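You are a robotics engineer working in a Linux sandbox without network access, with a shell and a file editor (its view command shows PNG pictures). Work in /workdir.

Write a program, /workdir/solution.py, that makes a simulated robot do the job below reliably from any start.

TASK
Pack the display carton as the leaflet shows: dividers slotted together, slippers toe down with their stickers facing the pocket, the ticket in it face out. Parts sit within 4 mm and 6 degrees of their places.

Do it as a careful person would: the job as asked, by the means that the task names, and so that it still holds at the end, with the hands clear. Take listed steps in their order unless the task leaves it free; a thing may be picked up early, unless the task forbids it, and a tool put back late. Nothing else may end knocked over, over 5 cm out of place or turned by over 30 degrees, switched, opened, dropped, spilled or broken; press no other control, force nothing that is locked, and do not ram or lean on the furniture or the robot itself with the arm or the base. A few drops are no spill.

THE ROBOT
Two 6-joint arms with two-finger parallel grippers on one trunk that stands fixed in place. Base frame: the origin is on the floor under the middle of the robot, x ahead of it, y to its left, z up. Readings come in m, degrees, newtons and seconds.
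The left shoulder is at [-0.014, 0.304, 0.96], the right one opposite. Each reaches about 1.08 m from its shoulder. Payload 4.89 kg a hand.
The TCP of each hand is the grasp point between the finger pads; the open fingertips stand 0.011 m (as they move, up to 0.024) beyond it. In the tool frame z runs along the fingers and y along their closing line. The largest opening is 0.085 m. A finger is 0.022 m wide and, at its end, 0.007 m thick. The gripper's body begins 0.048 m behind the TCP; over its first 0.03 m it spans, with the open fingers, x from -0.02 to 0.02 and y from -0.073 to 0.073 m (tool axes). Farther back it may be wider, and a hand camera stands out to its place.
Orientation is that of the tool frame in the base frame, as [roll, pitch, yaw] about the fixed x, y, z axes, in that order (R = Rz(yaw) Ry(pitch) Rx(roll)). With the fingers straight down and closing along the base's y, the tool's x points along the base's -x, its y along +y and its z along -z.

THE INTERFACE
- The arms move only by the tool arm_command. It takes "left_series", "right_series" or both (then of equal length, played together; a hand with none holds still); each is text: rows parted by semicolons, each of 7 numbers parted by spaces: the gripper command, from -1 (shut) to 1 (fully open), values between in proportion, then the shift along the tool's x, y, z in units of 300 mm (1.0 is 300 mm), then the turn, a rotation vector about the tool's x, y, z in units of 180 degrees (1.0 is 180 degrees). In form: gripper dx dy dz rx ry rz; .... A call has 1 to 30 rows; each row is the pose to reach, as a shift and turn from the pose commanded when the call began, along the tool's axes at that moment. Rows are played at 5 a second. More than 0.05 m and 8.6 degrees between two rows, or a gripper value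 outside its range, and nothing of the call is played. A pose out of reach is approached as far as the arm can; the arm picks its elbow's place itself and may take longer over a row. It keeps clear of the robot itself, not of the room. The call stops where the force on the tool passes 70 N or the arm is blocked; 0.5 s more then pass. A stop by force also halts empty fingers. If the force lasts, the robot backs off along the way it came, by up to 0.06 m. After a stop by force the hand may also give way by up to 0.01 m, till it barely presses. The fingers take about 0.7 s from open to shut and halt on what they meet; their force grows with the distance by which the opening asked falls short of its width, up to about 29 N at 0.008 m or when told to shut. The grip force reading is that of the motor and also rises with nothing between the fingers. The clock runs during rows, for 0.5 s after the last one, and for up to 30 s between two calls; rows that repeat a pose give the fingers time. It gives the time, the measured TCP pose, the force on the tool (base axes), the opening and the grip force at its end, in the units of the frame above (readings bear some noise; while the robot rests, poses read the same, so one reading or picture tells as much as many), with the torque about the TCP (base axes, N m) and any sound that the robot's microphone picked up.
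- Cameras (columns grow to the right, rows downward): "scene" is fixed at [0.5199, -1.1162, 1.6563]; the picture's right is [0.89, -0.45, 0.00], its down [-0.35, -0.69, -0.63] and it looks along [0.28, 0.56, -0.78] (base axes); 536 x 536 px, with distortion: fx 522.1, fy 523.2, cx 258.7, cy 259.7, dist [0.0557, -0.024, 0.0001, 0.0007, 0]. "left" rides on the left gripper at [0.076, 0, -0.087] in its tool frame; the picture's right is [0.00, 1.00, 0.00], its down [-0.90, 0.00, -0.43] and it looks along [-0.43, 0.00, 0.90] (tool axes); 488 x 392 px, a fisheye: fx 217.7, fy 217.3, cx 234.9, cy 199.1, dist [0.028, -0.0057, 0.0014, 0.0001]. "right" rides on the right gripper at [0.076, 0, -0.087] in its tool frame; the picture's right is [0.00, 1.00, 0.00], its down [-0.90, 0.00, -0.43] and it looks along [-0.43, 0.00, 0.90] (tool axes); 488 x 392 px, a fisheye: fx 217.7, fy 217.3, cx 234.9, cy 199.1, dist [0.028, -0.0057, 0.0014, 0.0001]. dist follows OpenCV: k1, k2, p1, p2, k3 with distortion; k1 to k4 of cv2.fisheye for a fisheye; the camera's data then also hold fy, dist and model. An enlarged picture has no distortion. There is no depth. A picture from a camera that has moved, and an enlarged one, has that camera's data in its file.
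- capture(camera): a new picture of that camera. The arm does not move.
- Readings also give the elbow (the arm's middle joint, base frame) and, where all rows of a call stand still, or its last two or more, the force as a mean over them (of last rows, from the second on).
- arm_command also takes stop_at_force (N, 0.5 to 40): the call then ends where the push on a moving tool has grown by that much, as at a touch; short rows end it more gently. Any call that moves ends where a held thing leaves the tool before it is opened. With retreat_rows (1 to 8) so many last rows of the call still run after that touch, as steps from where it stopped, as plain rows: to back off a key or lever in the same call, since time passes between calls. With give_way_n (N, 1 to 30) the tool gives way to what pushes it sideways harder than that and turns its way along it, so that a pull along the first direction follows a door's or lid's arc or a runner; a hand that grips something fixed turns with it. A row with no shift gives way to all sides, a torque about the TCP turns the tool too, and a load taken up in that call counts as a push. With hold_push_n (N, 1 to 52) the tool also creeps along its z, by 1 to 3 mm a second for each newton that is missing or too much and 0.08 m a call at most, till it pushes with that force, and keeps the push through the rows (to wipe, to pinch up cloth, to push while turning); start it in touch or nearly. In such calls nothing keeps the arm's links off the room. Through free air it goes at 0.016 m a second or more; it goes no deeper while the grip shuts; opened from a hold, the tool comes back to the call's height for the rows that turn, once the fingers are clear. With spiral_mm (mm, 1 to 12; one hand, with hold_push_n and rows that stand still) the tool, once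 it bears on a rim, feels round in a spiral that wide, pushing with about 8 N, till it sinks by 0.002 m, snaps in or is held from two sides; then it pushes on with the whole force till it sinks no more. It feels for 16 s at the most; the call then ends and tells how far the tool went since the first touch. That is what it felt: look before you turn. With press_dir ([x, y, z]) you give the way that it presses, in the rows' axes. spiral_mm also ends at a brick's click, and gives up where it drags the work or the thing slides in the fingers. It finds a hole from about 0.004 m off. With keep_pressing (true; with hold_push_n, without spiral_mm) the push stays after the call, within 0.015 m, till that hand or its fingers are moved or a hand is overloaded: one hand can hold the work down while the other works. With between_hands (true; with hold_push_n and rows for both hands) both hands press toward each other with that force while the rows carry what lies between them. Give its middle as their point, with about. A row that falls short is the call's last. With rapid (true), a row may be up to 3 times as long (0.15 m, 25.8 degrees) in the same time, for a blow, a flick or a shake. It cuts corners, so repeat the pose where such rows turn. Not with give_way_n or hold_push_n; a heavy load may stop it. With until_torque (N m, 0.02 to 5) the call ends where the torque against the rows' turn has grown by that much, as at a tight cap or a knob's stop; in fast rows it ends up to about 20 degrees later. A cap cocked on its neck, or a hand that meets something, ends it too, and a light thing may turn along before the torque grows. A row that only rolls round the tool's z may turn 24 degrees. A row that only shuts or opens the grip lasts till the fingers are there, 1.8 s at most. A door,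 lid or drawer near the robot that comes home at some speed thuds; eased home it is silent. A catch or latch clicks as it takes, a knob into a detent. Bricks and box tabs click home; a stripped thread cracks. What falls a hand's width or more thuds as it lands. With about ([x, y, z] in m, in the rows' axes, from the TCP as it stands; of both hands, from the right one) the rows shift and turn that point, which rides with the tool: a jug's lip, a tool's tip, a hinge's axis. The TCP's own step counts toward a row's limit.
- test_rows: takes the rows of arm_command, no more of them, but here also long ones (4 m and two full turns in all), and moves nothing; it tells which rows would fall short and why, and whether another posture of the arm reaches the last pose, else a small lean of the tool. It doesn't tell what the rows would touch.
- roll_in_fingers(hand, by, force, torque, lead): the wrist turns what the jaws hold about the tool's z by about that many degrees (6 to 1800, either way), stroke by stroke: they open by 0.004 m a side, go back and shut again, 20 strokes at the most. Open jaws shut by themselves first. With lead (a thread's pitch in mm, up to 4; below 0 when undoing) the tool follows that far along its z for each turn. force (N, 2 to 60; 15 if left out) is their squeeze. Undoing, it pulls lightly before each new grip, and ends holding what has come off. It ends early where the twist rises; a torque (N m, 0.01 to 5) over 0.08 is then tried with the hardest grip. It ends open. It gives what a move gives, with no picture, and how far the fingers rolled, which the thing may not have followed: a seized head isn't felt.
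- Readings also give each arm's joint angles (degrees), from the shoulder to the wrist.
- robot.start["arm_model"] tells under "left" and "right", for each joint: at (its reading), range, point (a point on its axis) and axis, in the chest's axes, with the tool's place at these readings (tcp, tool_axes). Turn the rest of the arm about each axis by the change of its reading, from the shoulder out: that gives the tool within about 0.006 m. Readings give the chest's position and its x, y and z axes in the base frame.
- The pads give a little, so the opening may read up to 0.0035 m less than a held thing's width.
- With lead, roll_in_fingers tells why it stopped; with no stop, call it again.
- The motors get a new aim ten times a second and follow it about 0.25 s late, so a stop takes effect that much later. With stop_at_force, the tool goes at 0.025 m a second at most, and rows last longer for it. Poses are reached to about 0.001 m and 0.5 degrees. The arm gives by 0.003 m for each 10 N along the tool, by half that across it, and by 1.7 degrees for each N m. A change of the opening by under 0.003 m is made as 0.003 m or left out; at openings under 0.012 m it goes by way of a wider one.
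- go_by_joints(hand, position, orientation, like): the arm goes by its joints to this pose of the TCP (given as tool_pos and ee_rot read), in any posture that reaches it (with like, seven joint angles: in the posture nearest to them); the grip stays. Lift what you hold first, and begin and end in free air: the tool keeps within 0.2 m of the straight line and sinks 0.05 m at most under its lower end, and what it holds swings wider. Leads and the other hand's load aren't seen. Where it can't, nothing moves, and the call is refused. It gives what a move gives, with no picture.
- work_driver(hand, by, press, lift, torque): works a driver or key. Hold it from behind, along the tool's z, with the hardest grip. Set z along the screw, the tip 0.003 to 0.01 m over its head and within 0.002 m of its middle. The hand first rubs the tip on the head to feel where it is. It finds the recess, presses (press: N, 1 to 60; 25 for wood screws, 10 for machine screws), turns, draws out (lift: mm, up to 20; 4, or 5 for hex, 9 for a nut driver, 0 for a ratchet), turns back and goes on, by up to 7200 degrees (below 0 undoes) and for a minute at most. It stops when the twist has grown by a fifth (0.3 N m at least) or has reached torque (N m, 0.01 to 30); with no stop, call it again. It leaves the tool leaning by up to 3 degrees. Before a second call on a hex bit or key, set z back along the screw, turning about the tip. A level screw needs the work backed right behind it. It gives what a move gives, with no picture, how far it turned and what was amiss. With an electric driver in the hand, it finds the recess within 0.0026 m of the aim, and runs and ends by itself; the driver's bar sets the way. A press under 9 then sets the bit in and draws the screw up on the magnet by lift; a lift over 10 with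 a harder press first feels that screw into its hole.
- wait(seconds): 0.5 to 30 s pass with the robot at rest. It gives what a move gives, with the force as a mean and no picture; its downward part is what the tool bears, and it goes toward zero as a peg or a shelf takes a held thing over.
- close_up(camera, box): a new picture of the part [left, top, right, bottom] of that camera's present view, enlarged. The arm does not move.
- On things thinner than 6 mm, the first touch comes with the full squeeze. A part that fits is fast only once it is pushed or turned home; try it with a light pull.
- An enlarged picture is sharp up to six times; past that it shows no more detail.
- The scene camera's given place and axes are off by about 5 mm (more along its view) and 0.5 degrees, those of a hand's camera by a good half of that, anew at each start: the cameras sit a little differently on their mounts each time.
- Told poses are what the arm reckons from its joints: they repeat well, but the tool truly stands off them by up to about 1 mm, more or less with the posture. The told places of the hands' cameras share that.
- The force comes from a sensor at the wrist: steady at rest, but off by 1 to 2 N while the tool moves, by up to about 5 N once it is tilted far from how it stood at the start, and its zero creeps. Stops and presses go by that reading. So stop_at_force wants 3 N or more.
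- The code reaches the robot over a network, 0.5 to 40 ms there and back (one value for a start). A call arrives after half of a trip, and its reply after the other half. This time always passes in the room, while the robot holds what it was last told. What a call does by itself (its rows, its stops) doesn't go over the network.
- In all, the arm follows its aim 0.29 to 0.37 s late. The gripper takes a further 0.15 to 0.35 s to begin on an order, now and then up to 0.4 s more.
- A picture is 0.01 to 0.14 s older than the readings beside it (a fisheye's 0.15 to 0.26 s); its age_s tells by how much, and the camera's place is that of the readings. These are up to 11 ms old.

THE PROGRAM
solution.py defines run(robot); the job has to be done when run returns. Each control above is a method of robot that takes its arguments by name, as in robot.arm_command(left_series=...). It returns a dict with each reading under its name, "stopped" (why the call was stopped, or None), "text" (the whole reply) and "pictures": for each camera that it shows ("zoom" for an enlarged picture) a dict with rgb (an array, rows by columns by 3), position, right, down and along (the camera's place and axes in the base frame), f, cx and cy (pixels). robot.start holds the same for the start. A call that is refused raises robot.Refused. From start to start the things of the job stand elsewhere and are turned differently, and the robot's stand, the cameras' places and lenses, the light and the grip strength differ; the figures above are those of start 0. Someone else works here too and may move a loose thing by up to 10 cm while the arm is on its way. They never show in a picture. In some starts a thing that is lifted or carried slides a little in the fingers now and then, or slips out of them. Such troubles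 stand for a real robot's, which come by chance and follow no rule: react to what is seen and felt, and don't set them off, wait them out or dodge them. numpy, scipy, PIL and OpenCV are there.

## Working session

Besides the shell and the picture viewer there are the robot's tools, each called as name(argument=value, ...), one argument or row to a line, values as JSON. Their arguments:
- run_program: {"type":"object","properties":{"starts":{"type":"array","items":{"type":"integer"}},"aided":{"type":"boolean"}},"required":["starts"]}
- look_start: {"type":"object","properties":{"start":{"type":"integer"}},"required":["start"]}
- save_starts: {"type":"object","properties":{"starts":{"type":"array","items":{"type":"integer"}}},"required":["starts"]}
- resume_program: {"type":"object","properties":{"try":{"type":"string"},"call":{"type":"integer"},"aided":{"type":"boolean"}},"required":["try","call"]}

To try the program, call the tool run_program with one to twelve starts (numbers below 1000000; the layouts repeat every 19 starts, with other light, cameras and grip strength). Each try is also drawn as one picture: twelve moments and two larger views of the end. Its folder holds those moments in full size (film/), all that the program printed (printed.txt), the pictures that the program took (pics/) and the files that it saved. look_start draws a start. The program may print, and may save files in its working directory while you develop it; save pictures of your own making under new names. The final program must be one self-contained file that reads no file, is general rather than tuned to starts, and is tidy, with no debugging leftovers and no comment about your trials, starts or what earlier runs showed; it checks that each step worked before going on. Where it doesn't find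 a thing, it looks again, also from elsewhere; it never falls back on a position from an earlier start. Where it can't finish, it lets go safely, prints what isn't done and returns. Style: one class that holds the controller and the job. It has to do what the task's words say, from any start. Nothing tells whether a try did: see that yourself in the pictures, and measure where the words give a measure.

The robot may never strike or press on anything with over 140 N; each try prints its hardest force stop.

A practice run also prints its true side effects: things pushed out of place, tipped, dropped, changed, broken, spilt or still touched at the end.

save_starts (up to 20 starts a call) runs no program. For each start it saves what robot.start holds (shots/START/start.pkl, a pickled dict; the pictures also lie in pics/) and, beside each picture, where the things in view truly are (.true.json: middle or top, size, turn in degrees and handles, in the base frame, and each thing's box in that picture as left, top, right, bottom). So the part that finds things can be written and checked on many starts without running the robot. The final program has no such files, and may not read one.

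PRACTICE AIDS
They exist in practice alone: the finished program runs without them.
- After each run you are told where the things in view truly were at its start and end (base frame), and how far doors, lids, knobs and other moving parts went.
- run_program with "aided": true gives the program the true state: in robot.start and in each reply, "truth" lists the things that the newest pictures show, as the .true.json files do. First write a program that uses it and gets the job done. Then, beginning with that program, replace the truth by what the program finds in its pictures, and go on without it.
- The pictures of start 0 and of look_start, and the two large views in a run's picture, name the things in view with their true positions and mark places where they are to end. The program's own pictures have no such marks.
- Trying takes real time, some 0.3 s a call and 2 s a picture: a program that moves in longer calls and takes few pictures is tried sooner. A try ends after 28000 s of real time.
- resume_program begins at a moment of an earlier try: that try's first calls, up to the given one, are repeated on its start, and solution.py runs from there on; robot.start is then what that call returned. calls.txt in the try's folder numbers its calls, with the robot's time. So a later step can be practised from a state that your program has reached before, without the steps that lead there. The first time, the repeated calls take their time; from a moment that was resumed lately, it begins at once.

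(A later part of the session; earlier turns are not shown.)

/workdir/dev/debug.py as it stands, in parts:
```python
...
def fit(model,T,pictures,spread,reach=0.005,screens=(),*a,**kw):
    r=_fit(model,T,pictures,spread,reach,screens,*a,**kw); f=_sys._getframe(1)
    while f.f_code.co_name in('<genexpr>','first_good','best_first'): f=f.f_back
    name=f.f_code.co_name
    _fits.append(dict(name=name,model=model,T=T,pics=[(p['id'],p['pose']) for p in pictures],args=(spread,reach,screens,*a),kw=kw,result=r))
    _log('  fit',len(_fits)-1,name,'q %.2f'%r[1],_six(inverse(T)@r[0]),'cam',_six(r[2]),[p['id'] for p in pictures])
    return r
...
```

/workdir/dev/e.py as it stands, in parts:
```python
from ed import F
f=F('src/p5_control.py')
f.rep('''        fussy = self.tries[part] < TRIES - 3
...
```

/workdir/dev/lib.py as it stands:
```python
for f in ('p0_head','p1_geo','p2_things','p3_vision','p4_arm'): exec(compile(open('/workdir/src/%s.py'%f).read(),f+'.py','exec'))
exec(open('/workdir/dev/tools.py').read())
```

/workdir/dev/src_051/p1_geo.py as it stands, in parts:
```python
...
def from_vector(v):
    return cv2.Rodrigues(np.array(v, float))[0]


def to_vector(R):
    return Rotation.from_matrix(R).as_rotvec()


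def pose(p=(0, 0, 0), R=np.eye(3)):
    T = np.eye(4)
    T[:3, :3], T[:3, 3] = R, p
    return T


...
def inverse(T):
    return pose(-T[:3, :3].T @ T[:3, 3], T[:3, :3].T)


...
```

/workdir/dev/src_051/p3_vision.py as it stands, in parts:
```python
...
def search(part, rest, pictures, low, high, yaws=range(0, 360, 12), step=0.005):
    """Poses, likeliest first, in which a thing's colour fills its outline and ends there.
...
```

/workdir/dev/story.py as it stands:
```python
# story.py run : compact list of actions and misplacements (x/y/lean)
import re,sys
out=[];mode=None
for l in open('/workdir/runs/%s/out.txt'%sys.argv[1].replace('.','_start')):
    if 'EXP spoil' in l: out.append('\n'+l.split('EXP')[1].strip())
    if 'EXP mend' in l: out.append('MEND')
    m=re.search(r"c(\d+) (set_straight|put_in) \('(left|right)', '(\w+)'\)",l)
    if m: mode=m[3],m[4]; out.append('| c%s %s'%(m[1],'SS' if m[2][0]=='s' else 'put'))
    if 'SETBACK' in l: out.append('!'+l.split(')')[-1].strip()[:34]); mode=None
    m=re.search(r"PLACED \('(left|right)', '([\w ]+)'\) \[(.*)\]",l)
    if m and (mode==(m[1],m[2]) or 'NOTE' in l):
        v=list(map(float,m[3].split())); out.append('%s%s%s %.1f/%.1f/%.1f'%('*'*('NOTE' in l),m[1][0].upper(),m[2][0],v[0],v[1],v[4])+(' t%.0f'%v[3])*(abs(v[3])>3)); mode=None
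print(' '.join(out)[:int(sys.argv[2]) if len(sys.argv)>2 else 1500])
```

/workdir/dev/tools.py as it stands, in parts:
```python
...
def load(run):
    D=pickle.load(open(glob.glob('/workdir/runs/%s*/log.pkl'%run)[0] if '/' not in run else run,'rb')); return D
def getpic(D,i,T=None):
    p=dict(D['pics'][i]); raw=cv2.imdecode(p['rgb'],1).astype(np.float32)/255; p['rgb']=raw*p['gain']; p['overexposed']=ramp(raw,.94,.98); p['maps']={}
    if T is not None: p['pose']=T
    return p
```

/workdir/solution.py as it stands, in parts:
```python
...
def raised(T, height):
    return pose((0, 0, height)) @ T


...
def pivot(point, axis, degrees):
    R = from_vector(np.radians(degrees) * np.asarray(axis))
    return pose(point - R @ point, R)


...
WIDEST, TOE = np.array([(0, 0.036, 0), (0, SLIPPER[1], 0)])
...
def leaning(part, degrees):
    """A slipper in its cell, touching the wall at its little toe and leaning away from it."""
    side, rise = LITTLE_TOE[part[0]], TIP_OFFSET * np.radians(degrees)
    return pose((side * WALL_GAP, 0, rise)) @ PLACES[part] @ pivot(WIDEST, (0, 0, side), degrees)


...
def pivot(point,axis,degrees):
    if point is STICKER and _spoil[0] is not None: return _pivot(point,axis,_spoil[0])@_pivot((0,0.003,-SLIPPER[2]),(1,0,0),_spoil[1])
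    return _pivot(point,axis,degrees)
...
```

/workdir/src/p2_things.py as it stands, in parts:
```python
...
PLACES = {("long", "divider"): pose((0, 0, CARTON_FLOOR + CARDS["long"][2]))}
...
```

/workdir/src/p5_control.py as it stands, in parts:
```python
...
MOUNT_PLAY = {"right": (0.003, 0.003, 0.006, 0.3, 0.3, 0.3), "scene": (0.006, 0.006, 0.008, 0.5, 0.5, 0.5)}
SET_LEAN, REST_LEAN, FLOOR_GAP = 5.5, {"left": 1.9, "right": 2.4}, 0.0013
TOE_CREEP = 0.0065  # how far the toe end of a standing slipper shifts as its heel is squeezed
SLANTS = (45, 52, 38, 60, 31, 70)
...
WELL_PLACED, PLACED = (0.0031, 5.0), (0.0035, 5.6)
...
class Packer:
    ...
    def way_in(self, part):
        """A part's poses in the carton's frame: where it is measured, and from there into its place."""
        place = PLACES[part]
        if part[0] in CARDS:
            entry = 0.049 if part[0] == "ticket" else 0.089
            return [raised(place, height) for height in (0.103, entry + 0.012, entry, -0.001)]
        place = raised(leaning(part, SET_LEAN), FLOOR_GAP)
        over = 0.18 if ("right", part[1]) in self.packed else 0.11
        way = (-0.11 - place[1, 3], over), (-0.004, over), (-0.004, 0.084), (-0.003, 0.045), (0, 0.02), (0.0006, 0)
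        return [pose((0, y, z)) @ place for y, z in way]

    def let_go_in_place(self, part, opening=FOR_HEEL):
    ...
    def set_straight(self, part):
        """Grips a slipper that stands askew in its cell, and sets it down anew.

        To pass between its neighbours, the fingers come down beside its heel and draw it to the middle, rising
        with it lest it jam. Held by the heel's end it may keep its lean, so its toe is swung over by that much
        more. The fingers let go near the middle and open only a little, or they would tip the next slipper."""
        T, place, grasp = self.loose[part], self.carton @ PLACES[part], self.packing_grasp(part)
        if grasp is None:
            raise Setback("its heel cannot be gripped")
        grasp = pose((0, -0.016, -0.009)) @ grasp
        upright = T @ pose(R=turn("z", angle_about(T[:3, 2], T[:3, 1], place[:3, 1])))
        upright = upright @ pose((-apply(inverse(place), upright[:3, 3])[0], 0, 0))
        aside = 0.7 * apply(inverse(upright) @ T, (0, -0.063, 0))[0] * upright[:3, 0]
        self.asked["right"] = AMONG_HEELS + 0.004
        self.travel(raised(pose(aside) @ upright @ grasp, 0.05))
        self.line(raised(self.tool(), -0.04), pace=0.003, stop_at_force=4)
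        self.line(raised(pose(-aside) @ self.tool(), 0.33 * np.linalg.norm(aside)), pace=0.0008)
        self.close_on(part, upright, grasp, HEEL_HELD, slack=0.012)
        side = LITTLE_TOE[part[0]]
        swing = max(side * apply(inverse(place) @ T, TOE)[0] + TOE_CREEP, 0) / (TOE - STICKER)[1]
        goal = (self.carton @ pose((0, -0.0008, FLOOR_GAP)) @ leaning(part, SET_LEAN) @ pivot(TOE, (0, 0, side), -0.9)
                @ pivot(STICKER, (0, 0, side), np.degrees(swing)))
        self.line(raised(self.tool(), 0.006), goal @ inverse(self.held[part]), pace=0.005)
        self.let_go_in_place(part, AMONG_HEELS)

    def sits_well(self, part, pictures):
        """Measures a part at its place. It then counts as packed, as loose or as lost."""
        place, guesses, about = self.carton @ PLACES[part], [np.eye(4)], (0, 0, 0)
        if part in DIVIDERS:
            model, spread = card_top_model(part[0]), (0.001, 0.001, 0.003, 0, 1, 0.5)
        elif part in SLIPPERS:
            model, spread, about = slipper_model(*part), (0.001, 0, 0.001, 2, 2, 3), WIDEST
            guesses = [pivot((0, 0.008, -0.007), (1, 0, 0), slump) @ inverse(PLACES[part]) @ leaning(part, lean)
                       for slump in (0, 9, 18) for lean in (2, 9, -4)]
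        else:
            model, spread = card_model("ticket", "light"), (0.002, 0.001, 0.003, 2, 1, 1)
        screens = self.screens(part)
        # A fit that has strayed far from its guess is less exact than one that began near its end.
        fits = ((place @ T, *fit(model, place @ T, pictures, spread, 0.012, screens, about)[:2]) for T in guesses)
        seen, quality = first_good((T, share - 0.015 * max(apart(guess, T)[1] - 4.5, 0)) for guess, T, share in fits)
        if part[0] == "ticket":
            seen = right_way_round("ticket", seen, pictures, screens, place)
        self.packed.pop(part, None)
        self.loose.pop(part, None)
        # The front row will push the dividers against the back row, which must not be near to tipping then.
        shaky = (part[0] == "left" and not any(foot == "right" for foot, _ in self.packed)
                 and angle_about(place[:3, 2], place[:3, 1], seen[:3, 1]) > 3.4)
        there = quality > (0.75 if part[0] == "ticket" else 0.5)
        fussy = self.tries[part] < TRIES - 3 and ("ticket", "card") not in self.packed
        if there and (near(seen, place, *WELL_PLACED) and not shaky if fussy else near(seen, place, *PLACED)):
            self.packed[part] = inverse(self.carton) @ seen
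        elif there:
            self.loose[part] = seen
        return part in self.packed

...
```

run_program(
  starts=[85,94,95,96],
  aided=true,
)

```text
start 85: the program ran to its end; ended at 1476 s after 748 calls; force stops 0; side effects: none; picture: runs/053_start85/film.png
truly, at the start (base frame, m): display carton middle [0.878, -0.473, 0.782], turned -83.0 degrees; long divider middle [0.738, -0.47, 0.786], turned -90.0 degrees; size ticket middle [0.648, -0.547, 0.789], turned -90.0 degrees; short divider middle [0.693, -0.393, 0.786], turned -90.0 degrees; short divider middle [0.693, -0.547, 0.786], turned -90.0 degrees; short divider middle [0.648, -0.393, 0.786], turned -90.0 degrees; left yellow toddler slipper middle [0.969, -0.103, 0.766], turned -34.0 degrees; right yellow toddler slipper middle [0.722, -0.702, 0.766], turned -97.0 degrees; left pink toddler slipper middle [0.73, -0.833, 0.766], turned -86.0 degrees; right pink toddler slipper middle [0.884, -0.249, 0.766], turned 89.0 degrees; left blue toddler slipper middle [0.911, -0.689, 0.766], turned -92.0 degrees; right blue toddler slipper middle [0.693, -0.197, 0.766], turned -67.0 degrees; left green toddler slipper middle [0.746, -0.069, 0.766], turned 69.0 degrees; right green toddler slipper middle [0.967, -0.826, 0.766], turned -141.0 degrees; hinge pin middle [0.679, 0.11, 0.757], turned -90.0 degrees; cartridge fuse middle [0.675, 0.184, 0.759], turned -90.0 degrees
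truly, at the end (base frame, m): display carton middle [0.88, -0.474, 0.782], turned -83.0 degrees; long divider middle [0.884, -0.474, 0.782], turned -83.0 degrees; size ticket middle [0.648, -0.547, 0.789], turned -90.0 degrees; short divider middle [0.884, -0.474, 0.782], turned 7.0 degrees; short divider middle [0.875, -0.405, 0.782], turned 7.0 degrees; short divider middle [0.893, -0.542, 0.782], turned 6.0 degrees; left yellow toddler slipper middle [0.898, -0.369, 0.82], turned 97.0 degrees; right yellow toddler slipper middle [0.84, -0.372, 0.819], turned 97.0 degrees; left pink toddler slipper middle [0.906, -0.437, 0.82], turned 97.0 degrees; right pink toddler slipper middle [0.849, -0.441, 0.82], turned 92.0 degrees; left blue toddler slipper middle [0.916, -0.506, 0.82], turned 96.0 degrees; right blue toddler slipper middle [0.858, -0.51, 0.82], turned 97.0 degrees; left green toddler slipper middle [0.924, -0.575, 0.819], turned 97.0 degrees; right green toddler slipper middle [0.867, -0.578, 0.82], turned 96.0 degrees; leaflet middle [1.117, -0.475, 0.873], turned -88.0 degrees; insulating bar middle [0.74, 0.44, 0.765], turned -90.0 degrees

start 94: the program ran to its end; ended at 1390 s after 710 calls; force stops 0; side effects: none; picture: runs/053_start94/film.png
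truly, at the start (base frame, m): display carton middle [0.895, -0.44, 0.782], turned -91.0 degrees; long divider middle [0.738, -0.47, 0.786], turned -90.0 degrees; size ticket middle [0.648, -0.547, 0.789], turned -90.0 degrees; short divider middle [0.693, -0.393, 0.786], turned -90.0 degrees; short divider middle [0.693, -0.547, 0.786], turned -90.0 degrees; short divider middle [0.648, -0.393, 0.786], turned -90.0 degrees; left yellow toddler slipper middle [0.962, -0.091, 0.766], turned 74.0 degrees; right yellow toddler slipper middle [0.723, -0.695, 0.766], turned -93.0 degrees; left pink toddler slipper middle [0.634, -0.832, 0.766], turned -130.0 degrees; right pink toddler slipper middle [0.884, -0.215, 0.766], turned -107.0 degrees; left blue toddler slipper middle [0.952, -0.73, 0.766], turned -114.0 degrees; right blue toddler slipper middle [0.708, -0.26, 0.766], turned -81.0 degrees; left green toddler slipper middle [0.704, -0.114, 0.766], turned 15.0 degrees; right green toddler slipper middle [0.801, -0.825, 0.766], turned 178.0 degrees; hinge pin middle [0.679, 0.11, 0.757], turned -90.0 degrees; cartridge fuse middle [0.675, 0.184, 0.759], turned -90.0 degrees
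truly, at the end (base frame, m): display carton middle [0.895, -0.439, 0.782], turned -91.0 degrees; long divider middle [0.899, -0.439, 0.782], turned -91.0 degrees; size ticket middle [0.648, -0.547, 0.789], turned -90.0 degrees; short divider middle [0.899, -0.44, 0.782], turned -2.0 degrees; short divider middle [0.901, -0.37, 0.782], turned -2.0 degrees; short divider middle [0.897, -0.508, 0.782], turned -2.0 degrees; left yellow toddler slipper middle [0.928, -0.338, 0.82], turned 88.0 degrees; right yellow toddler slipper middle [0.872, -0.334, 0.82], turned 89.0 degrees; left pink toddler slipper middle [0.927, -0.408, 0.82], turned 89.0 degrees; right pink toddler slipper middle [0.87, -0.403, 0.82], turned 88.0 degrees; left blue toddler slipper middle [0.927, -0.477, 0.82], turned 88.0 degrees; right blue toddler slipper middle [0.868, -0.473, 0.82], turned 85.0 degrees; left green toddler slipper middle [0.926, -0.546, 0.819], turned 89.0 degrees; right green toddler slipper middle [0.867, -0.539, 0.819], turned 88.0 degrees; leaflet middle [1.105, -0.398, 0.873], turned -85.0 degrees; insulating bar middle [0.74, 0.44, 0.765], turned -90.0 degrees

start 95: the program ran to its end; ended at 1592 s after 848 calls; force stops 0; side effects: none; picture: runs/053_start95/film.png
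truly, at the start (base frame, m): display carton middle [0.912, -0.486, 0.782], turned -76.0 degrees; long divider middle [0.738, -0.47, 0.786], turned -90.0 degrees; size ticket middle [0.648, -0.547, 0.789], turned -90.0 degrees; short divider middle [0.693, -0.393, 0.786], turned -90.0 degrees; short divider middle [0.693, -0.547, 0.786], turned -90.0 degrees; short divider middle [0.648, -0.393, 0.786], turned -90.0 degrees; left yellow toddler slipper middle [0.995, -0.104, 0.766], turned 106.0 degrees; right yellow toddler slipper middle [0.711, -0.688, 0.766], turned -86.0 degrees; left pink toddler slipper middle [0.696, -0.821, 0.766], turned -77.0 degrees; right pink toddler slipper middle [0.9, -0.258, 0.766], turned 71.0 degrees; left blue toddler slipper middle [0.899, -0.699, 0.766], turned -93.0 degrees; right blue toddler slipper middle [0.724, -0.268, 0.766], turned -91.0 degrees; left green toddler slipper middle [0.724, -0.132, 0.766], turned 70.0 degrees; right green toddler slipper middle [0.911, -0.831, 0.766], turned -58.0 degrees; hinge pin middle [0.679, 0.11, 0.757], turned -90.0 degrees; cartridge fuse middle [0.675, 0.184, 0.759], turned -90.0 degrees
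truly, at the end (base frame, m): display carton middle [0.915, -0.485, 0.782], turned -77.0 degrees; long divider middle [0.919, -0.484, 0.782], turned -77.0 degrees; size ticket middle [0.648, -0.547, 0.789], turned -90.0 degrees; short divider middle [0.919, -0.483, 0.782], turned 13.0 degrees; short divider middle [0.903, -0.417, 0.782], turned 13.0 degrees; short divider middle [0.935, -0.551, 0.782], turned 13.0 degrees; left yellow toddler slipper middle [0.924, -0.377, 0.82], turned 103.0 degrees; right yellow toddler slipper middle [0.866, -0.389, 0.82], turned 104.0 degrees; left pink toddler slipper middle [0.938, -0.444, 0.82], turned 103.0 degrees; right pink toddler slipper middle [0.882, -0.455, 0.82], turned 103.0 degrees; left blue toddler slipper middle [0.955, -0.513, 0.82], turned 103.0 degrees; right blue toddler slipper middle [0.897, -0.523, 0.82], turned 103.0 degrees; left green toddler slipper middle [0.971, -0.58, 0.82], turned 103.0 degrees; right green toddler slipper middle [0.914, -0.589, 0.819], turned 103.0 degrees; leaflet middle [1.127, -0.482, 0.873], turned -89.0 degrees; insulating bar middle [0.74, 0.44, 0.765], turned -90.0 degrees

start 96: the program ran to its end; ended at 1650 s after 848 calls; force stops 0; side effects: none; picture: runs/053_start96/film.png
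truly, at the start (base frame, m): display carton middle [0.899, -0.427, 0.782], turned -79.0 degrees; long divider middle [0.738, -0.42, 0.786], turned -90.0 degrees; size ticket middle [0.648, -0.497, 0.789], turned -90.0 degrees; short divider middle [0.693, -0.343, 0.786], turned -90.0 degrees; short divider middle [0.693, -0.497, 0.786], turned -90.0 degrees; short divider middle [0.648, -0.343, 0.786], turned -90.0 degrees; left yellow toddler slipper middle [1.015, -0.041, 0.766], turned -149.0 degrees; right yellow toddler slipper middle [0.708, -0.653, 0.766], turned -91.0 degrees; left pink toddler slipper middle [0.783, -0.775, 0.766], turned -133.0 degrees; right pink toddler slipper middle [0.922, -0.199, 0.766], turned -91.0 degrees; left blue toddler slipper middle [0.882, -0.636, 0.766], turned -93.0 degrees; right blue toddler slipper middle [0.708, -0.173, 0.766], turned 45.0 degrees; left green toddler slipper middle [0.755, 0.023, 0.766], turned -61.0 degrees; right green toddler slipper middle [0.998, -0.751, 0.766], turned 89.0 degrees; hinge pin middle [0.679, 0.16, 0.757], turned -90.0 degrees; cartridge fuse middle [0.675, 0.234, 0.759], turned -90.0 degrees
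truly, at the end (base frame, m): display carton middle [0.901, -0.425, 0.782], turned -79.0 degrees; long divider middle [0.904, -0.425, 0.782], turned -79.0 degrees; size ticket middle [0.648, -0.497, 0.789], turned -90.0 degrees; short divider middle [0.905, -0.425, 0.782], turned 10.0 degrees; short divider middle [0.891, -0.357, 0.782], turned 10.0 degrees; short divider middle [0.918, -0.493, 0.782], turned 11.0 degrees; left yellow toddler slipper middle [0.91, -0.32, 0.82], turned 100.0 degrees; right yellow toddler slipper middle [0.856, -0.327, 0.82], turned 101.0 degrees; left pink toddler slipper middle [0.925, -0.388, 0.819], turned 101.0 degrees; right pink toddler slipper middle [0.867, -0.395, 0.821], turned 101.0 degrees; left blue toddler slipper middle [0.939, -0.455, 0.82], turned 101.0 degrees; right blue toddler slipper middle [0.882, -0.463, 0.82], turned 101.0 degrees; left green toddler slipper middle [0.953, -0.524, 0.819], turned 101.0 degrees; right green toddler slipper middle [0.896, -0.531, 0.82], turned 101.0 degrees; leaflet middle [1.116, -0.439, 0.873], turned -91.0 degrees; insulating bar middle [0.74, 0.49, 0.765], turned -90.0 degrees
```

```bash
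cd /workdir; grep -h "EXP done" runs/053*/out.txt; for s in 85 94 95 96; do python dev/story.py 053.$s 9000 | sed -E 's/\| c[0-9]+ SS \|/|/g; s/\| c[0-9]+ SS \|/|/g; s/\| c[0-9]+ SS /|/g; s/\| c[0-9]+ put /+/g'; echo; done; python dev/t_y.py 053 | head -8
```

```text
  912 c452 EXP done slump bad 5 tries 7 left []
 1202 c606 EXP done tip bad 5 tries 8 left []
 1476 c748 EXP done slump bad 5 tries 7 left []
  902 c454 EXP done slump bad 5 tries 8 left []
 1099 c554 EXP done tip bad 4 tries 4 left []
 1390 c710 EXP done slump bad 6 tries 8 left []
  945 c487 EXP done slump bad 6 tries 10 left []
 1161 c603 EXP done tip bad 4 tries 5 left []
 1592 c848 EXP done slump bad 6 tries 14 left []
 1074 c543 EXP done slump bad 5 tries 14 left []
 1397 c715 EXP done tip bad 4 tries 9 left []
 1650 c848 EXP done slump bad 4 tries 6 left []
+Lg 1.2/-1.4/-1.9 !it did not come up +Lb 0.7/-1.3/-3.0 +Lp 2.2/-1.8/-0.5 +Ly 1.6/-1.8/-1.7 +Ry -1.4/-0.8/2.5 +Rp -2.0/-0.8/2.4 +Rb -1.2/-2.1/2.5 +Rg -0.7/-1.0/3.5 *Lp 3.0/-1.8/0.4 |Lp 1.5/-0.9/-2.4 
spoil slump ||*Lb 5.9/-1.5/5.4 *Ry -4.4/-0.3/-5.0 *Rp -5.1/-0.3/-5.0 *Rb -5.3/-0.6/-6.3 *Rg -4.0/-0.9/-3.8 MEND |Lb 1.1/-0.6/-2.8 |Ry -2.3/0.5/0.9 |Rp -1.0/-0.5/2.5 |Rb -1.2/-0.3/2.8 |Rg -1.4/-0.8/2.4 *Ly 3.4/-0.8/1.6 |Ly 0.8/-1.6/-1.9 *Lg 2.6/-1.8/-0.0 |Lg 1.6/-1.1/-1.5 
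spoil tip |*Lg -5.2/-1.1/-10.3 *Lp -5.8/-1.7/-11.0 *Ry 4.8/0.6/9.2 *Rp -3.2/-0.7/-0.2 *Rb 5.2/-0.4/9.2 MEND |Lg 1.0/-1.1/-2.5 |Lp 2.0/-0.2/-2.2 *Rg -3.2/-1.2/-0.9 |Ry -2.0/-0.3/1.2 |Rp -1.6/-1.2/2.7 |Rb -1.1/-0.8/2.9 |Rg -1.2/-0.4/2.7 *Lb 3.2/-0.7/0.6 *Lp 3.8/-0.4/1.3 |Lb 0.7/-0.1/-2.9 |Lp 1.6/0.0/-2.2 
spoil slump |*Lp 4.3/-2.8/3.0 *Ly 3.5/-1.4/2.0 *Ry -5.0/-0.7/-5.1 *Rp -5.2/-1.1/-4.2 *Rb -5.5/-1.5/-4.1 MEND |Lp 1.7/-1.9/-2.3 |Ly 0.8/-1.5/-2.4 |Ry -2.0/-1.4/1.2 |Rp -2.4/-1.1/1.8 |Rb -1.0/-1.2/2.7 *Lp 3.3/-2.0/1.0 *Ly -3.7/-1.7/-9.4 |Lp 1.3/-1.5/-2.1 |Ly 1.4/-1.2/-2.4

+Lg 1.8/0.5/-1.3 +Lb 1.7/-1.3/-1.5 +Lp 2.3/-0.5/-0.7 +Ly 1.6/-1.0/-1.8 *Lb 2.9/-1.4/0.2 |Lb 1.9/-1.4/-0.9 +Ry -2.5/0.4/0.2 +Rp -0.9/-0.3/3.1 +Rb -1.1/-0.4/3.5 +Rg -0.5/0.7/3.6 *Lp 3.3/-0.6/0.3 |Lp 1.9/-0.5/-1.2 
spoil slump ||*Lb 5.3/-2.1/5.5 *Ry -4.2/-0.4/-6.0 *Rp -5.0/-0.7/-4.7 *Rb -4.8/0.1/-5.3 *Rg -4.5/-0.4/-4.1 MEND |Lb 1.5/-0.7/-2.8 |Ry -1.2/-0.4/2.1 |Rp -0.5/0.8/3.3 |Rb -0.6/-0.1/3.2 |Rg -1.1/-0.4/2.9 *Lg 3.5/0.1/0.9 *Lp 4.7/-1.3/2.4 *Ly 5.1/-0.9/4.3 |Lg 2.1/-0.1/-0.5 |Lp 1.6/-0.8/-2.3 |Ly 1.9/-1.4/-1.2 
spoil tip |*Lg -4.3/0.9/-9.1 *Lp -5.0/-1.1/-9.6 *Ry 5.8/0.1/9.4 *Rb 5.8/-0.7/10.4 MEND |Lg 1.8/-0.6/-0.5 |Lp 1.9/-1.6/-1.6 |Ry -1.2/1.1/1.9 |Rb -0.6/-0.5/3.3 
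spoil slump |*Lg 3.2/-0.8/0.5 *Lp 5.5/-2.3/5.2 *Ly 3.7/-1.6/1.8 *Ry -5.5/-1.4/-5.2 *Rp -5.8/-1.8/-5.5 *Rb -5.4/-1.2/-4.7 MEND |Lg 1.9/-0.2/-0.9 |*Lp 1.8/-2.5/-2.0 *Lb 3.3/-0.7/1.0 |Lb 1.7/-0.7/-2.5 |Ly 1.6/-2.1/-2.4 |Ry -1.3/-0.4/1.9 |Rp -1.2/-0.3/2.6 |Rb -0.9/-0.5/3.2 *Lp 3.5/-2.8/1.1 |Lp 1.8/-1.7/-0.9

+Lg 0.8/-0.3/-2.7 +Lb 1.5/-0.4/-2.1 !the fingers did not get hold of it +Lp 1.1/0.0/-2.3 +Ly 1.2/-0.3/-2.3 +Ry -0.9/0.9/3.0 +Rp -1.6/-1.3/2.7 +Rb -1.3/-0.1/2.2 +Rg -1.5/0.1/2.1 
spoil slump ||*Lb 5.4/-0.3/4.1 *Ly 3.3/-0.5/1.2 *Ry -4.0/0.7/-6.3 *Rp -4.8/-0.1/-4.8 *Rb -4.9/0.0/-5.9 *Rg -5.0/-1.1/-4.4 MEND |*Lb 0.7/0.2/-3.5 |Ly 0.6/-0.5/-3.4 |Ry -1.6/0.6/0.8 |Rp -2.5/-0.8/0.4 |Rb -1.3/0.3/1.6 |Rg -1.4/-0.0/2.2 *Lg 3.0/-1.2/0.9 *Ly -4.1/-0.9/-9.3 *Rp -3.0/-1.0/-0.4 |Lg 1.4/-0.5/-1.6 |Ly 1.1/0.5/-2.6 *Lp 3.3/-0.4/0.7 |Lp 1.3/-0.4/-3.1 |Rp -1.5/-0.8/1.7 
spoil tip |*Lg -4.3/-0.3/-9.0 *Lp -5.6/-0.9/-11.2 *Ry 4.8/0.9/8.5 *Rb 6.3/0.1/10.1 MEND |Lg 1.1/-1.5/-2.5 |Lp 1.5/1.2/-2.7 |Ry -2.1/-0.7/0.8 |Rb -1.5/-0.4/2.2 *Lp -4.3/1.2/-8.7 |Lp 1.5/0.0/-3.1 
spoil slump |*Lb 3.5/-0.3/0.8 *Lp 5.5/-3.0/6.4 *Ry -4.9/-1.5/-5.3 *Rp -5.9/-1.5/-6.4 *Rb -5.5/-1.4/-5.9 *Rg -3.1/-0.5/-1.6 MEND |Lb 1.2/-0.4/-2.6 |*Lp 0.9/-1.3/-4.0 *Lp 0.8/-1.4/-4.0 |Lp 1.4/-0.5/-3.4 |Ry -2.3/-1.1/0.6 |Rp -1.6/-0.8/1.6 |Rb -2.7/0.0/0.3 |Rg -1.5/-0.1/2.0 *Lp -4.2/-0.2/-8.3 *Ly 4.5/-0.2/5.8 |Ly 1.0/0.7/-3.3 |Lp 1.3/-0.5/-3.1 *Lg 2.4/-2.0/-0.1 *Lb 3.1/-1.0/0.2 *Rp -4.5/-1.8/-2.6 *Rb -4.8/-1.1/-4.5 |Lg 1.3/-0.3/-2.3 |Lb 1.3/-0.5/-2.8 |Rp -1.4/-0.4/2.0 |Rb -1.7/-1.0/1.9 *Ry -3.0/-1.1/-1.4 |Ry -1.8/0.3/1.3

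+Lg 1.7/-1.8/-1.2 +Lb 2.2/-0.6/-0.9 +Lp 1.8/-1.6/-0.8 +Ly 1.8/-1.9/-1.4 +Ry -1.7/-1.2/1.8 +Rp -1.3/-1.2/2.9 +Rb -0.7/-0.9/4.0 +Rg -0.4/-0.3/3.8 *Ly 2.6/-1.9/0.5 |Ly 1.4/-2.1/-1.6 
spoil slump ||*Lg 2.5/-2.0/0.8 *Lb 5.6/-1.8/5.6 *Ry -4.5/-0.8/-5.6 *Rp -5.3/-0.5/-5.1 *Rb -4.3/-0.1/-3.3 MEND |Lg 1.8/-0.8/-0.8 |Lb 2.0/-0.2/-1.6 *Lp 3.6/-2.0/1.2 *Rg -3.2/0.1/-1.7 |Lp 1.6/-1.4/-2.5 *Ly 2.2/-2.3/-0.3 |*Ly 0.1/-2.2/-3.7 *Ly -0.2/-1.9/-3.7 |Ly 0.3/-2.2/-3.3 |Ry -1.2/-0.1/2.0 |Rp -1.4/-0.1/2.2 |Rb -0.9/0.3/2.3 |Rg -0.9/0.0/2.6 *Lb 5.3/-0.3/4.1 *Ly -3.9/-2.5/-9.2 |Lb 1.5/-0.8/-2.5 |Ly 1.4/-2.1/-2.0 *Rp 5.0/-0.2/7.8 |Rp -1.0/-0.2/2.8 *Lg 3.1/-0.7/1.3 *Lp 2.6/-1.7/0.4 |Lg 1.5/-1.6/-0.6 |Lp 1.7/-1.6/-1.0 
spoil tip |*Lg -4.1/0.2/-8.8 *Lp -5.4/-2.6/-11.0 *Ry 4.9/-0.1/9.0 *Rb 6.0/0.1/10.2 MEND |Lg 1.1/-0.8/-2.3 |Lp 1.8/-2.4/-0.4 *Lp 2.1/-2.3/-0.5 |Lp 1.8/-1.6/-0.7 |Ry -1.0/-1.0/2.3 |Rb -0.4/0.8/3.7 *Lb 3.1/-1.3/0.8 *Lp 5.1/-2.4/5.0 *Ly 2.7/-1.5/1.2 |Lb 1.6/-0.9/-1.8 |Ly 1.5/-2.2/-1.7 |Lp 2.0/-0.3/-1.0 *Rg -3.9/-0.3/-2.0 |Rg -1.0/0.2/2.9 
spoil slump |*Lp 4.8/-2.4/4.7 *Ry -5.0/-1.2/-4.9 *Rp -5.7/-0.8/-5.7 *Rb -5.0/-1.3/-4.2 MEND |Lp 1.6/-1.5/-2.3 |Ry -1.8/-0.1/1.0 |*Rp -0.9/-2.8/2.1 t-4 *Lb 2.9/-1.0/0.7 *Ly 5.2/-2.3/4.3 |Lb 1.5/-0.8/-2.1 |Ly 1.9/-2.3/-1.2 |Rb -0.8/0.0/2.5

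2 0 129 err [ 0.   0.3 -0.2] [0.5 0.6 0.2] max [1.5 1.7 0.8] q 0.89
2 1 4 err [ 0.4 -1.2  1. ] [0.3 0.5 0.1] max [0.8 1.7 1.3] q 0.79
2 2 2 err [ 0.3  1.1 -1.6] [0.4 0.3 0.1] max [0.6 1.4 1.6] q 0.76
2 3 1 err [-0.2 -0.3  0.3] [0. 0. 0.] max [0.2 0.3 0.3] q 0.79
3 0 448 err [ 0.1  0.1 -0. ] [0.4 0.6 0.5] max [1.4 2.2 1.8] q 0.86
3 1 15 err [ 0.5 -0.2  0.3] [0.6 0.4 0.2] max [1.7 0.8 0.6] q 0.79
3 2 64 err [ 0.2  0.5 -0.4] [0.6 0.7 0.6] max [2.2 2.4 1.5] q 0.75
053_start85 870 ry (2, 9, 3) q0.73 [-5.  -0.7] [-0.7 -5.1 -0.7] true [-4.7 -3.1] first q0.72 [-4.9 -1.1]
```

```bash
cd /workdir && grep "PLACED ('right', 'pink')" runs/053_start85/out.txt | tail -5; grep "PLACED ('right', 'blue')" runs/053_start94/out.txt | tail -4; cat > dev/t_yaw.py <<'EOF'
exec(open('/workdir/dev/lib.py').read())
import re
rows=[]
for d in sorted(sum((glob.glob('/workdir/runs/%s*'%p) for p in sys.argv[1:]),[])):
    tr={c:t for c,n,t in load(d+'/log.pkl')['truth']}; mode={}
    for l in open(d+'/out.txt'):
        m=re.search(r"c(\d+) (set_straight|put_in) \('(left|right)', '(\w+)'\)",l)
        if m: mode[m[3],m[4]]=m[2][0]
        m=re.search(r"c(\d+) PLACED \('(left|right)', '([\w ]+)'\) \[(.*)\]",l)
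        if m:
            v=np.array(m[4].split(),float); c=int(m[1]); t=[x for k in (c,c-1,c-2) for x in tr.get(k,[])]
            s=[x for x in t if x['name'].startswith(m[2]+' '+m[3])]; ca=[x for x in t if 'carton' in x['name']]
            if s and ca and abs(v[4])<5: rows.append((m[2],mode.get((m[2],m[3])),v[5],(s[0]['yaw']-ca[0]['yaw'])%360-180))
for foot in ('left','right'):
  for md in 'ps':
    A=np.array([r[2:] for r in rows if r[:2]==(foot,md)])
    print(foot,md,'; '.join('%d: %.1f±%.1f n%d'%(k,A[A[:,1]==k,0].mean(),A[A[:,1]==k,0].std(),(A[:,1]==k).sum()) for k in np.unique(A[:,1])))
EOF
python dev/t_yaw.py 053 052
```

```text
 1202 c606 PLACED ('right', 'pink') [-1.6 -1.4  0.3  0.5  1.9  0. ] 
 1292 c650 PLACED ('right', 'pink') [-5.2 -1.1 -0.8 -1.3 -4.2 -0.1] NOTE bad q 0.74 f879
 1396 c702 PLACED ('right', 'pink') [-2.4 -1.1  0.4  1.   1.8 -2.4] 
 1423 c719 PLACED ('right', 'pink') [-2.7 -1.2  0.4  0.4  1.3 -3.5] 
 1476 c748 PLACED ('right', 'pink') [-1.5 -1.3  0.3  0.4  2.3 -4.4] 
 1188 c598 PLACED ('right', 'blue') [-5.4 -1.2 -0.8 -0.9 -4.7 -1.3] NOTE bad q 0.81 f637
 1359 c690 PLACED ('right', 'blue') [-0.9 -0.5  0.3  0.   3.2 -1.1] 
 1362 c694 PLACED ('right', 'blue') [-1.  -0.9  0.3 -0.1  2.8 -2.8] 
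 1390 c710 PLACED ('right', 'blue') [-0.1 -1.2  0.3  0.   3.5 -2.7] 
left p -1: -0.4±0.5 n22; 0: -0.1±0.4 n108; 1: 0.3±0.7 n25
left s -2: -0.7±0.4 n7; -1: -0.4±0.4 n238; 0: -0.1±0.4 n418; 1: 0.0±0.5 n23
right p -1: -0.3±0.6 n54; 0: -0.2±0.5 n46; 1: 0.4±0.0 n1
right s -5: -3.4±0.8 n3; -4: -2.2±0.8 n3; -3: -2.7±0.1 n2; -2: -0.8±0.5 n2; -1: -0.3±0.5 n203; 0: -0.0±0.4 n288; 1: 0.6±0.5 n9
```

```bash
cd /workdir && cat > dev/t_spread.py <<'EOF'
exec(open('/workdir/dev/fin.py').read().split("if __name__")[0])
from multiprocessing import Pool
np.set_printoptions(precision=2)
R=pickle.load(open('/workdir/dev/ty.pkl','rb'))
V=[(0.001,0,0.001,2,2,3),(0.001,0,0.001,2,4,3),(0.0015,0,0.0016,2,4,3),(0.0015,0,0.0025,3,4,3)]
def one(run):
    D=load('/workdir/runs/%s/log.pkl'%run); out=[]; cache={}
    for n,r in enumerate(R):
        if r[0]!=run or abs(r[7][0])>4.2: continue
        f=D['fits'][r[1]]; t=D['pics'][f['pics'][0][0]]['truth']
        try: yaw=([x for x in t if x['name'].startswith(' '.join(r[2]))][0]['yaw']-[x for x in t if 'carton' in x['name']][0]['yaw'])%360-180
        except IndexError: continue
        if n%3 and abs(yaw)<2 and np.linalg.norm(r[9])<3.3: continue
        key=tuple(i for i,_ in f['pics'])
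        if key not in cache: cache={key:[getpic(D,i,T) for i,T in f['pics']]}
        C=f['result'][0]@inverse(pose(PLACES[r[2]][:3,3]+r[7]/1e3,from_vector(np.radians(r[8]))@PLACES[r[2]][:3,:3])); row=[]
        for v in V:
            P=inverse(C)@fit(f['model'],f['T'],cache[key],v,*f['args'][1:])[0]
            row.append([*((P[:3,3]-PLACES[r[2]][:3,3])*1e3),*np.degrees(to_vector(P[:3,:3]@PLACES[r[2]][:3,:3].T)),*r[9],yaw,r[5]])
        out.append(row)
    return np.array(out)
with Pool(2) as P: A=np.vstack(P.map(one,sorted({r[0] for r in R})))
for npic in (2,3):
  B=A[A[:,0,-1]==npic]
  for k,v in enumerate(V):
    a=B[:,k]; e=a[:,:2]-a[:,6:8]; big=np.abs(a[:,9])>2; n=np.linalg.norm(a[:,:3],axis=1); t=np.linalg.norm(a[:,6:9],axis=1)
    print(npic,k,len(a),'err',e.mean(0),e.std(0),'slope y %.2f'%np.polyfit(a[:,7],a[:,1],1)[0],'yaw sd %.2f'%a[~big,5].std(),'big',a[big,5].round(1),a[big,9],'missed',((n<3.1)&(t>3.9)).sum(),'needless',((n>3.1)&(t<3)).sum())
EOF
time python dev/t_spread.py
```

```text
2 0 50 err [0.04 0.39] [0.47 0.68] slope y 0.60 yaw sd 0.61 big [-2.4 -1.1] [-5. -4.] missed 3 needless 0
2 1 50 err [0.04 0.39] [0.47 0.69] slope y 0.60 yaw sd 0.89 big [-3.3 -1.4] [-5. -4.] missed 3 needless 0
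2 2 50 err [0.09 0.2 ] [0.45 0.66] slope y 0.72 yaw sd 0.91 big [-3.7 -2.5] [-5. -4.] missed 1 needless 1
2 3 50 err [0.13 0.07] [0.48 0.65] slope y 0.78 yaw sd 0.90 big [-3.7 -1.7] [-5. -4.] missed 0 needless 1
3 0 224 err [0.12 0.24] [0.52 0.71] slope y 0.55 yaw sd 0.33 big [-3.5 -4.4 -2.8 -2.7] [-5. -5. -4. -4.] missed 6 needless 1
3 1 224 err [0.12 0.24] [0.53 0.7 ] slope y 0.55 yaw sd 0.39 big [-4.1 -4.9 -3.  -2.9] [-5. -5. -4. -4.] missed 6 needless 1
3 2 224 err [0.16 0.05] [0.5  0.64] slope y 0.66 yaw sd 0.41 big [-4.3 -4.9 -3.  -3. ] [-5. -5. -4. -4.] missed 3 needless 3
3 3 224 err [ 0.18 -0.08] [0.5  0.61] slope y 0.74 yaw sd 0.43 big [-4.3 -4.9 -3.  -3. ] [-5. -5. -4. -4.] missed 2 needless 7
real	0m38.683s
user	1m11.634s
sys	0m0.591s
```

```bash
cd /workdir && python dev/fin.py 053 2>&1 | tail -3; cat > dev/t_ty.py <<'EOF'
import pickle,numpy as np
np.set_printoptions(precision=1,suppress=True,linewidth=170)
R=[r for r in pickle.load(open('/workdir/dev/ty.pkl','rb')) if abs(r[7][0])<3.5]
for run in sorted({r[0] for r in R}):
    print(run,*['%s true y %s x %.1f, seen y %.1f |'%(f[0],np.percentile([r[9][1] for r in S],[5,50,95]),np.median([r[9][0] for r in S]),np.median([r[7][1] for r in S])) for f in('left','right') for S in [[r for r in R if r[0]==run and r[2][0]==f]]])
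print([(r[0][-2:],r[2][0][0]+r[2][1][0],r[7][:2].round(1).tolist(),r[9][:2].round(1).tolist()) for r in R if np.linalg.norm(r[7])<3.1 and np.linalg.norm(r[9])>3.9])
EOF
python dev/t_ty.py
```

```text
    slices_having_nans = np.isnan(arr[-1, ...])
                                  ~~~^^^^^^^^^
IndexError: index -1 is out of bounds for axis 0 with size 0
053_start85 l true y [-2.8 -1.3 -0.3] x 1.2, seen y -1.4 | r true y [-2.  -0.9  0.5] x -1.6, seen y -0.8 |
053_start94 l true y [-2.2 -0.7  0.3] x 2.4, seen y -0.7 | r true y [-1.2 -0.3  1.3] x -1.0, seen y -0.4 |
053_start95 l true y [-2.1 -0.4  1.2] x 1.0, seen y -0.4 | r true y [-2.2 -0.3  1.4] x -2.3, seen y -0.3 |
053_start96 l true y [-3.7 -1.7 -0.4] x 1.9, seen y -1.5 | r true y [-2.4 -0.4  0.6] x -1.3, seen y -0.2 |
[('94', 'ly', [2.6, -0.7], [3.7, -1.1]), ('96', 'ly', [1.6, -2.4], [2.0, -3.8]), ('96', 'ly', [2.1, -2.2], [1.9, -3.9]), ('96', 'ly', [1.4, -2.1], [1.2, -3.8]), ('96', 'ly', [1.1, -2.1], [1.2, -3.8]), ('96', 'lp', [1.8, -2.4], [2.6, -3.5]), ('96', 'ly', [1.9, -2.3], [1.8, -3.7]), ('96', 'ly', [1.4, -1.5], [1.8, -3.7]), ('96', 'ly', [1.9, -2.3], [1.8, -3.7])]
```

```bash
cd /workdir && python - <<'EOF'
p='src/p5_control.py'; s=open(p).read()
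def rep(a,b):
    global s
    assert s.count(a)==1,(a,s.count(a)); s=s.replace(a,b)
rep('''SET_LEAN, REST_LEAN, FLOOR_GAP = 5.5, {"left": 1.9, "right": 2.4}, 0.0013
''','''SET_LEAN, REST_LEAN = 5.5, {"left": 2.0, "right": 2.2}
SET_SHIFT = {"left": (0, 0.0016, 0.0013), "right": (0, 0.0008, 0.0013)}  # opening fingers draw a slipper forward
''')
rep('''        place = raised(leaning(part, SET_LEAN), FLOOR_GAP)
        over = 0.18 if ("right", part[1]) in self.packed else 0.11
        way = (-0.11 - place[1, 3], over), (-0.004, over), (-0.004, 0.084), (-0.003, 0.045), (0, 0.02), (0.0006, 0)
        return [pose((0, y, z)) @ place for y, z in way]
''','''        over = 0.181 if ("right", part[1]) in self.packed else 0.111
        way = [(0, -0.11 - place[1, 3], over), (0, -0.004, over), (0, -0.004, 0.085), (0, -0.003, 0.046),
               (0, 0, 0.021), SET_SHIFT[part[0]]]
        return [pose(shift) @ leaning(part, SET_LEAN) for shift in way]
''')
rep('''        goal = (self.carton @ pose((0, -0.0008, FLOOR_GAP)) @ leaning(part, SET_LEAN) @ pivot(TOE, (0, 0, side), -0.9)
''','''        goal = (self.carton @ pose((0, -0.0011, 0)) @ self.way_in(part)[-1] @ pivot(TOE, (0, 0, side), -0.9)
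''')
rep('(0.001, 0, 0.001, 2, 2, 3), WIDEST','(0.0015, 0, 0.002, 2.5, 4, 3), WIDEST')
open(p,'w').write(s)
EOF
grep -n FLOOR_GAP src/*.py; awk 'length>120' src/*.py
./build.sh dev/debug.py && python -c "import ast;ast.parse(open('/workdir/solution.py').read())"; cp -r src dev/src_054
```

```text
1892 solution.py
```

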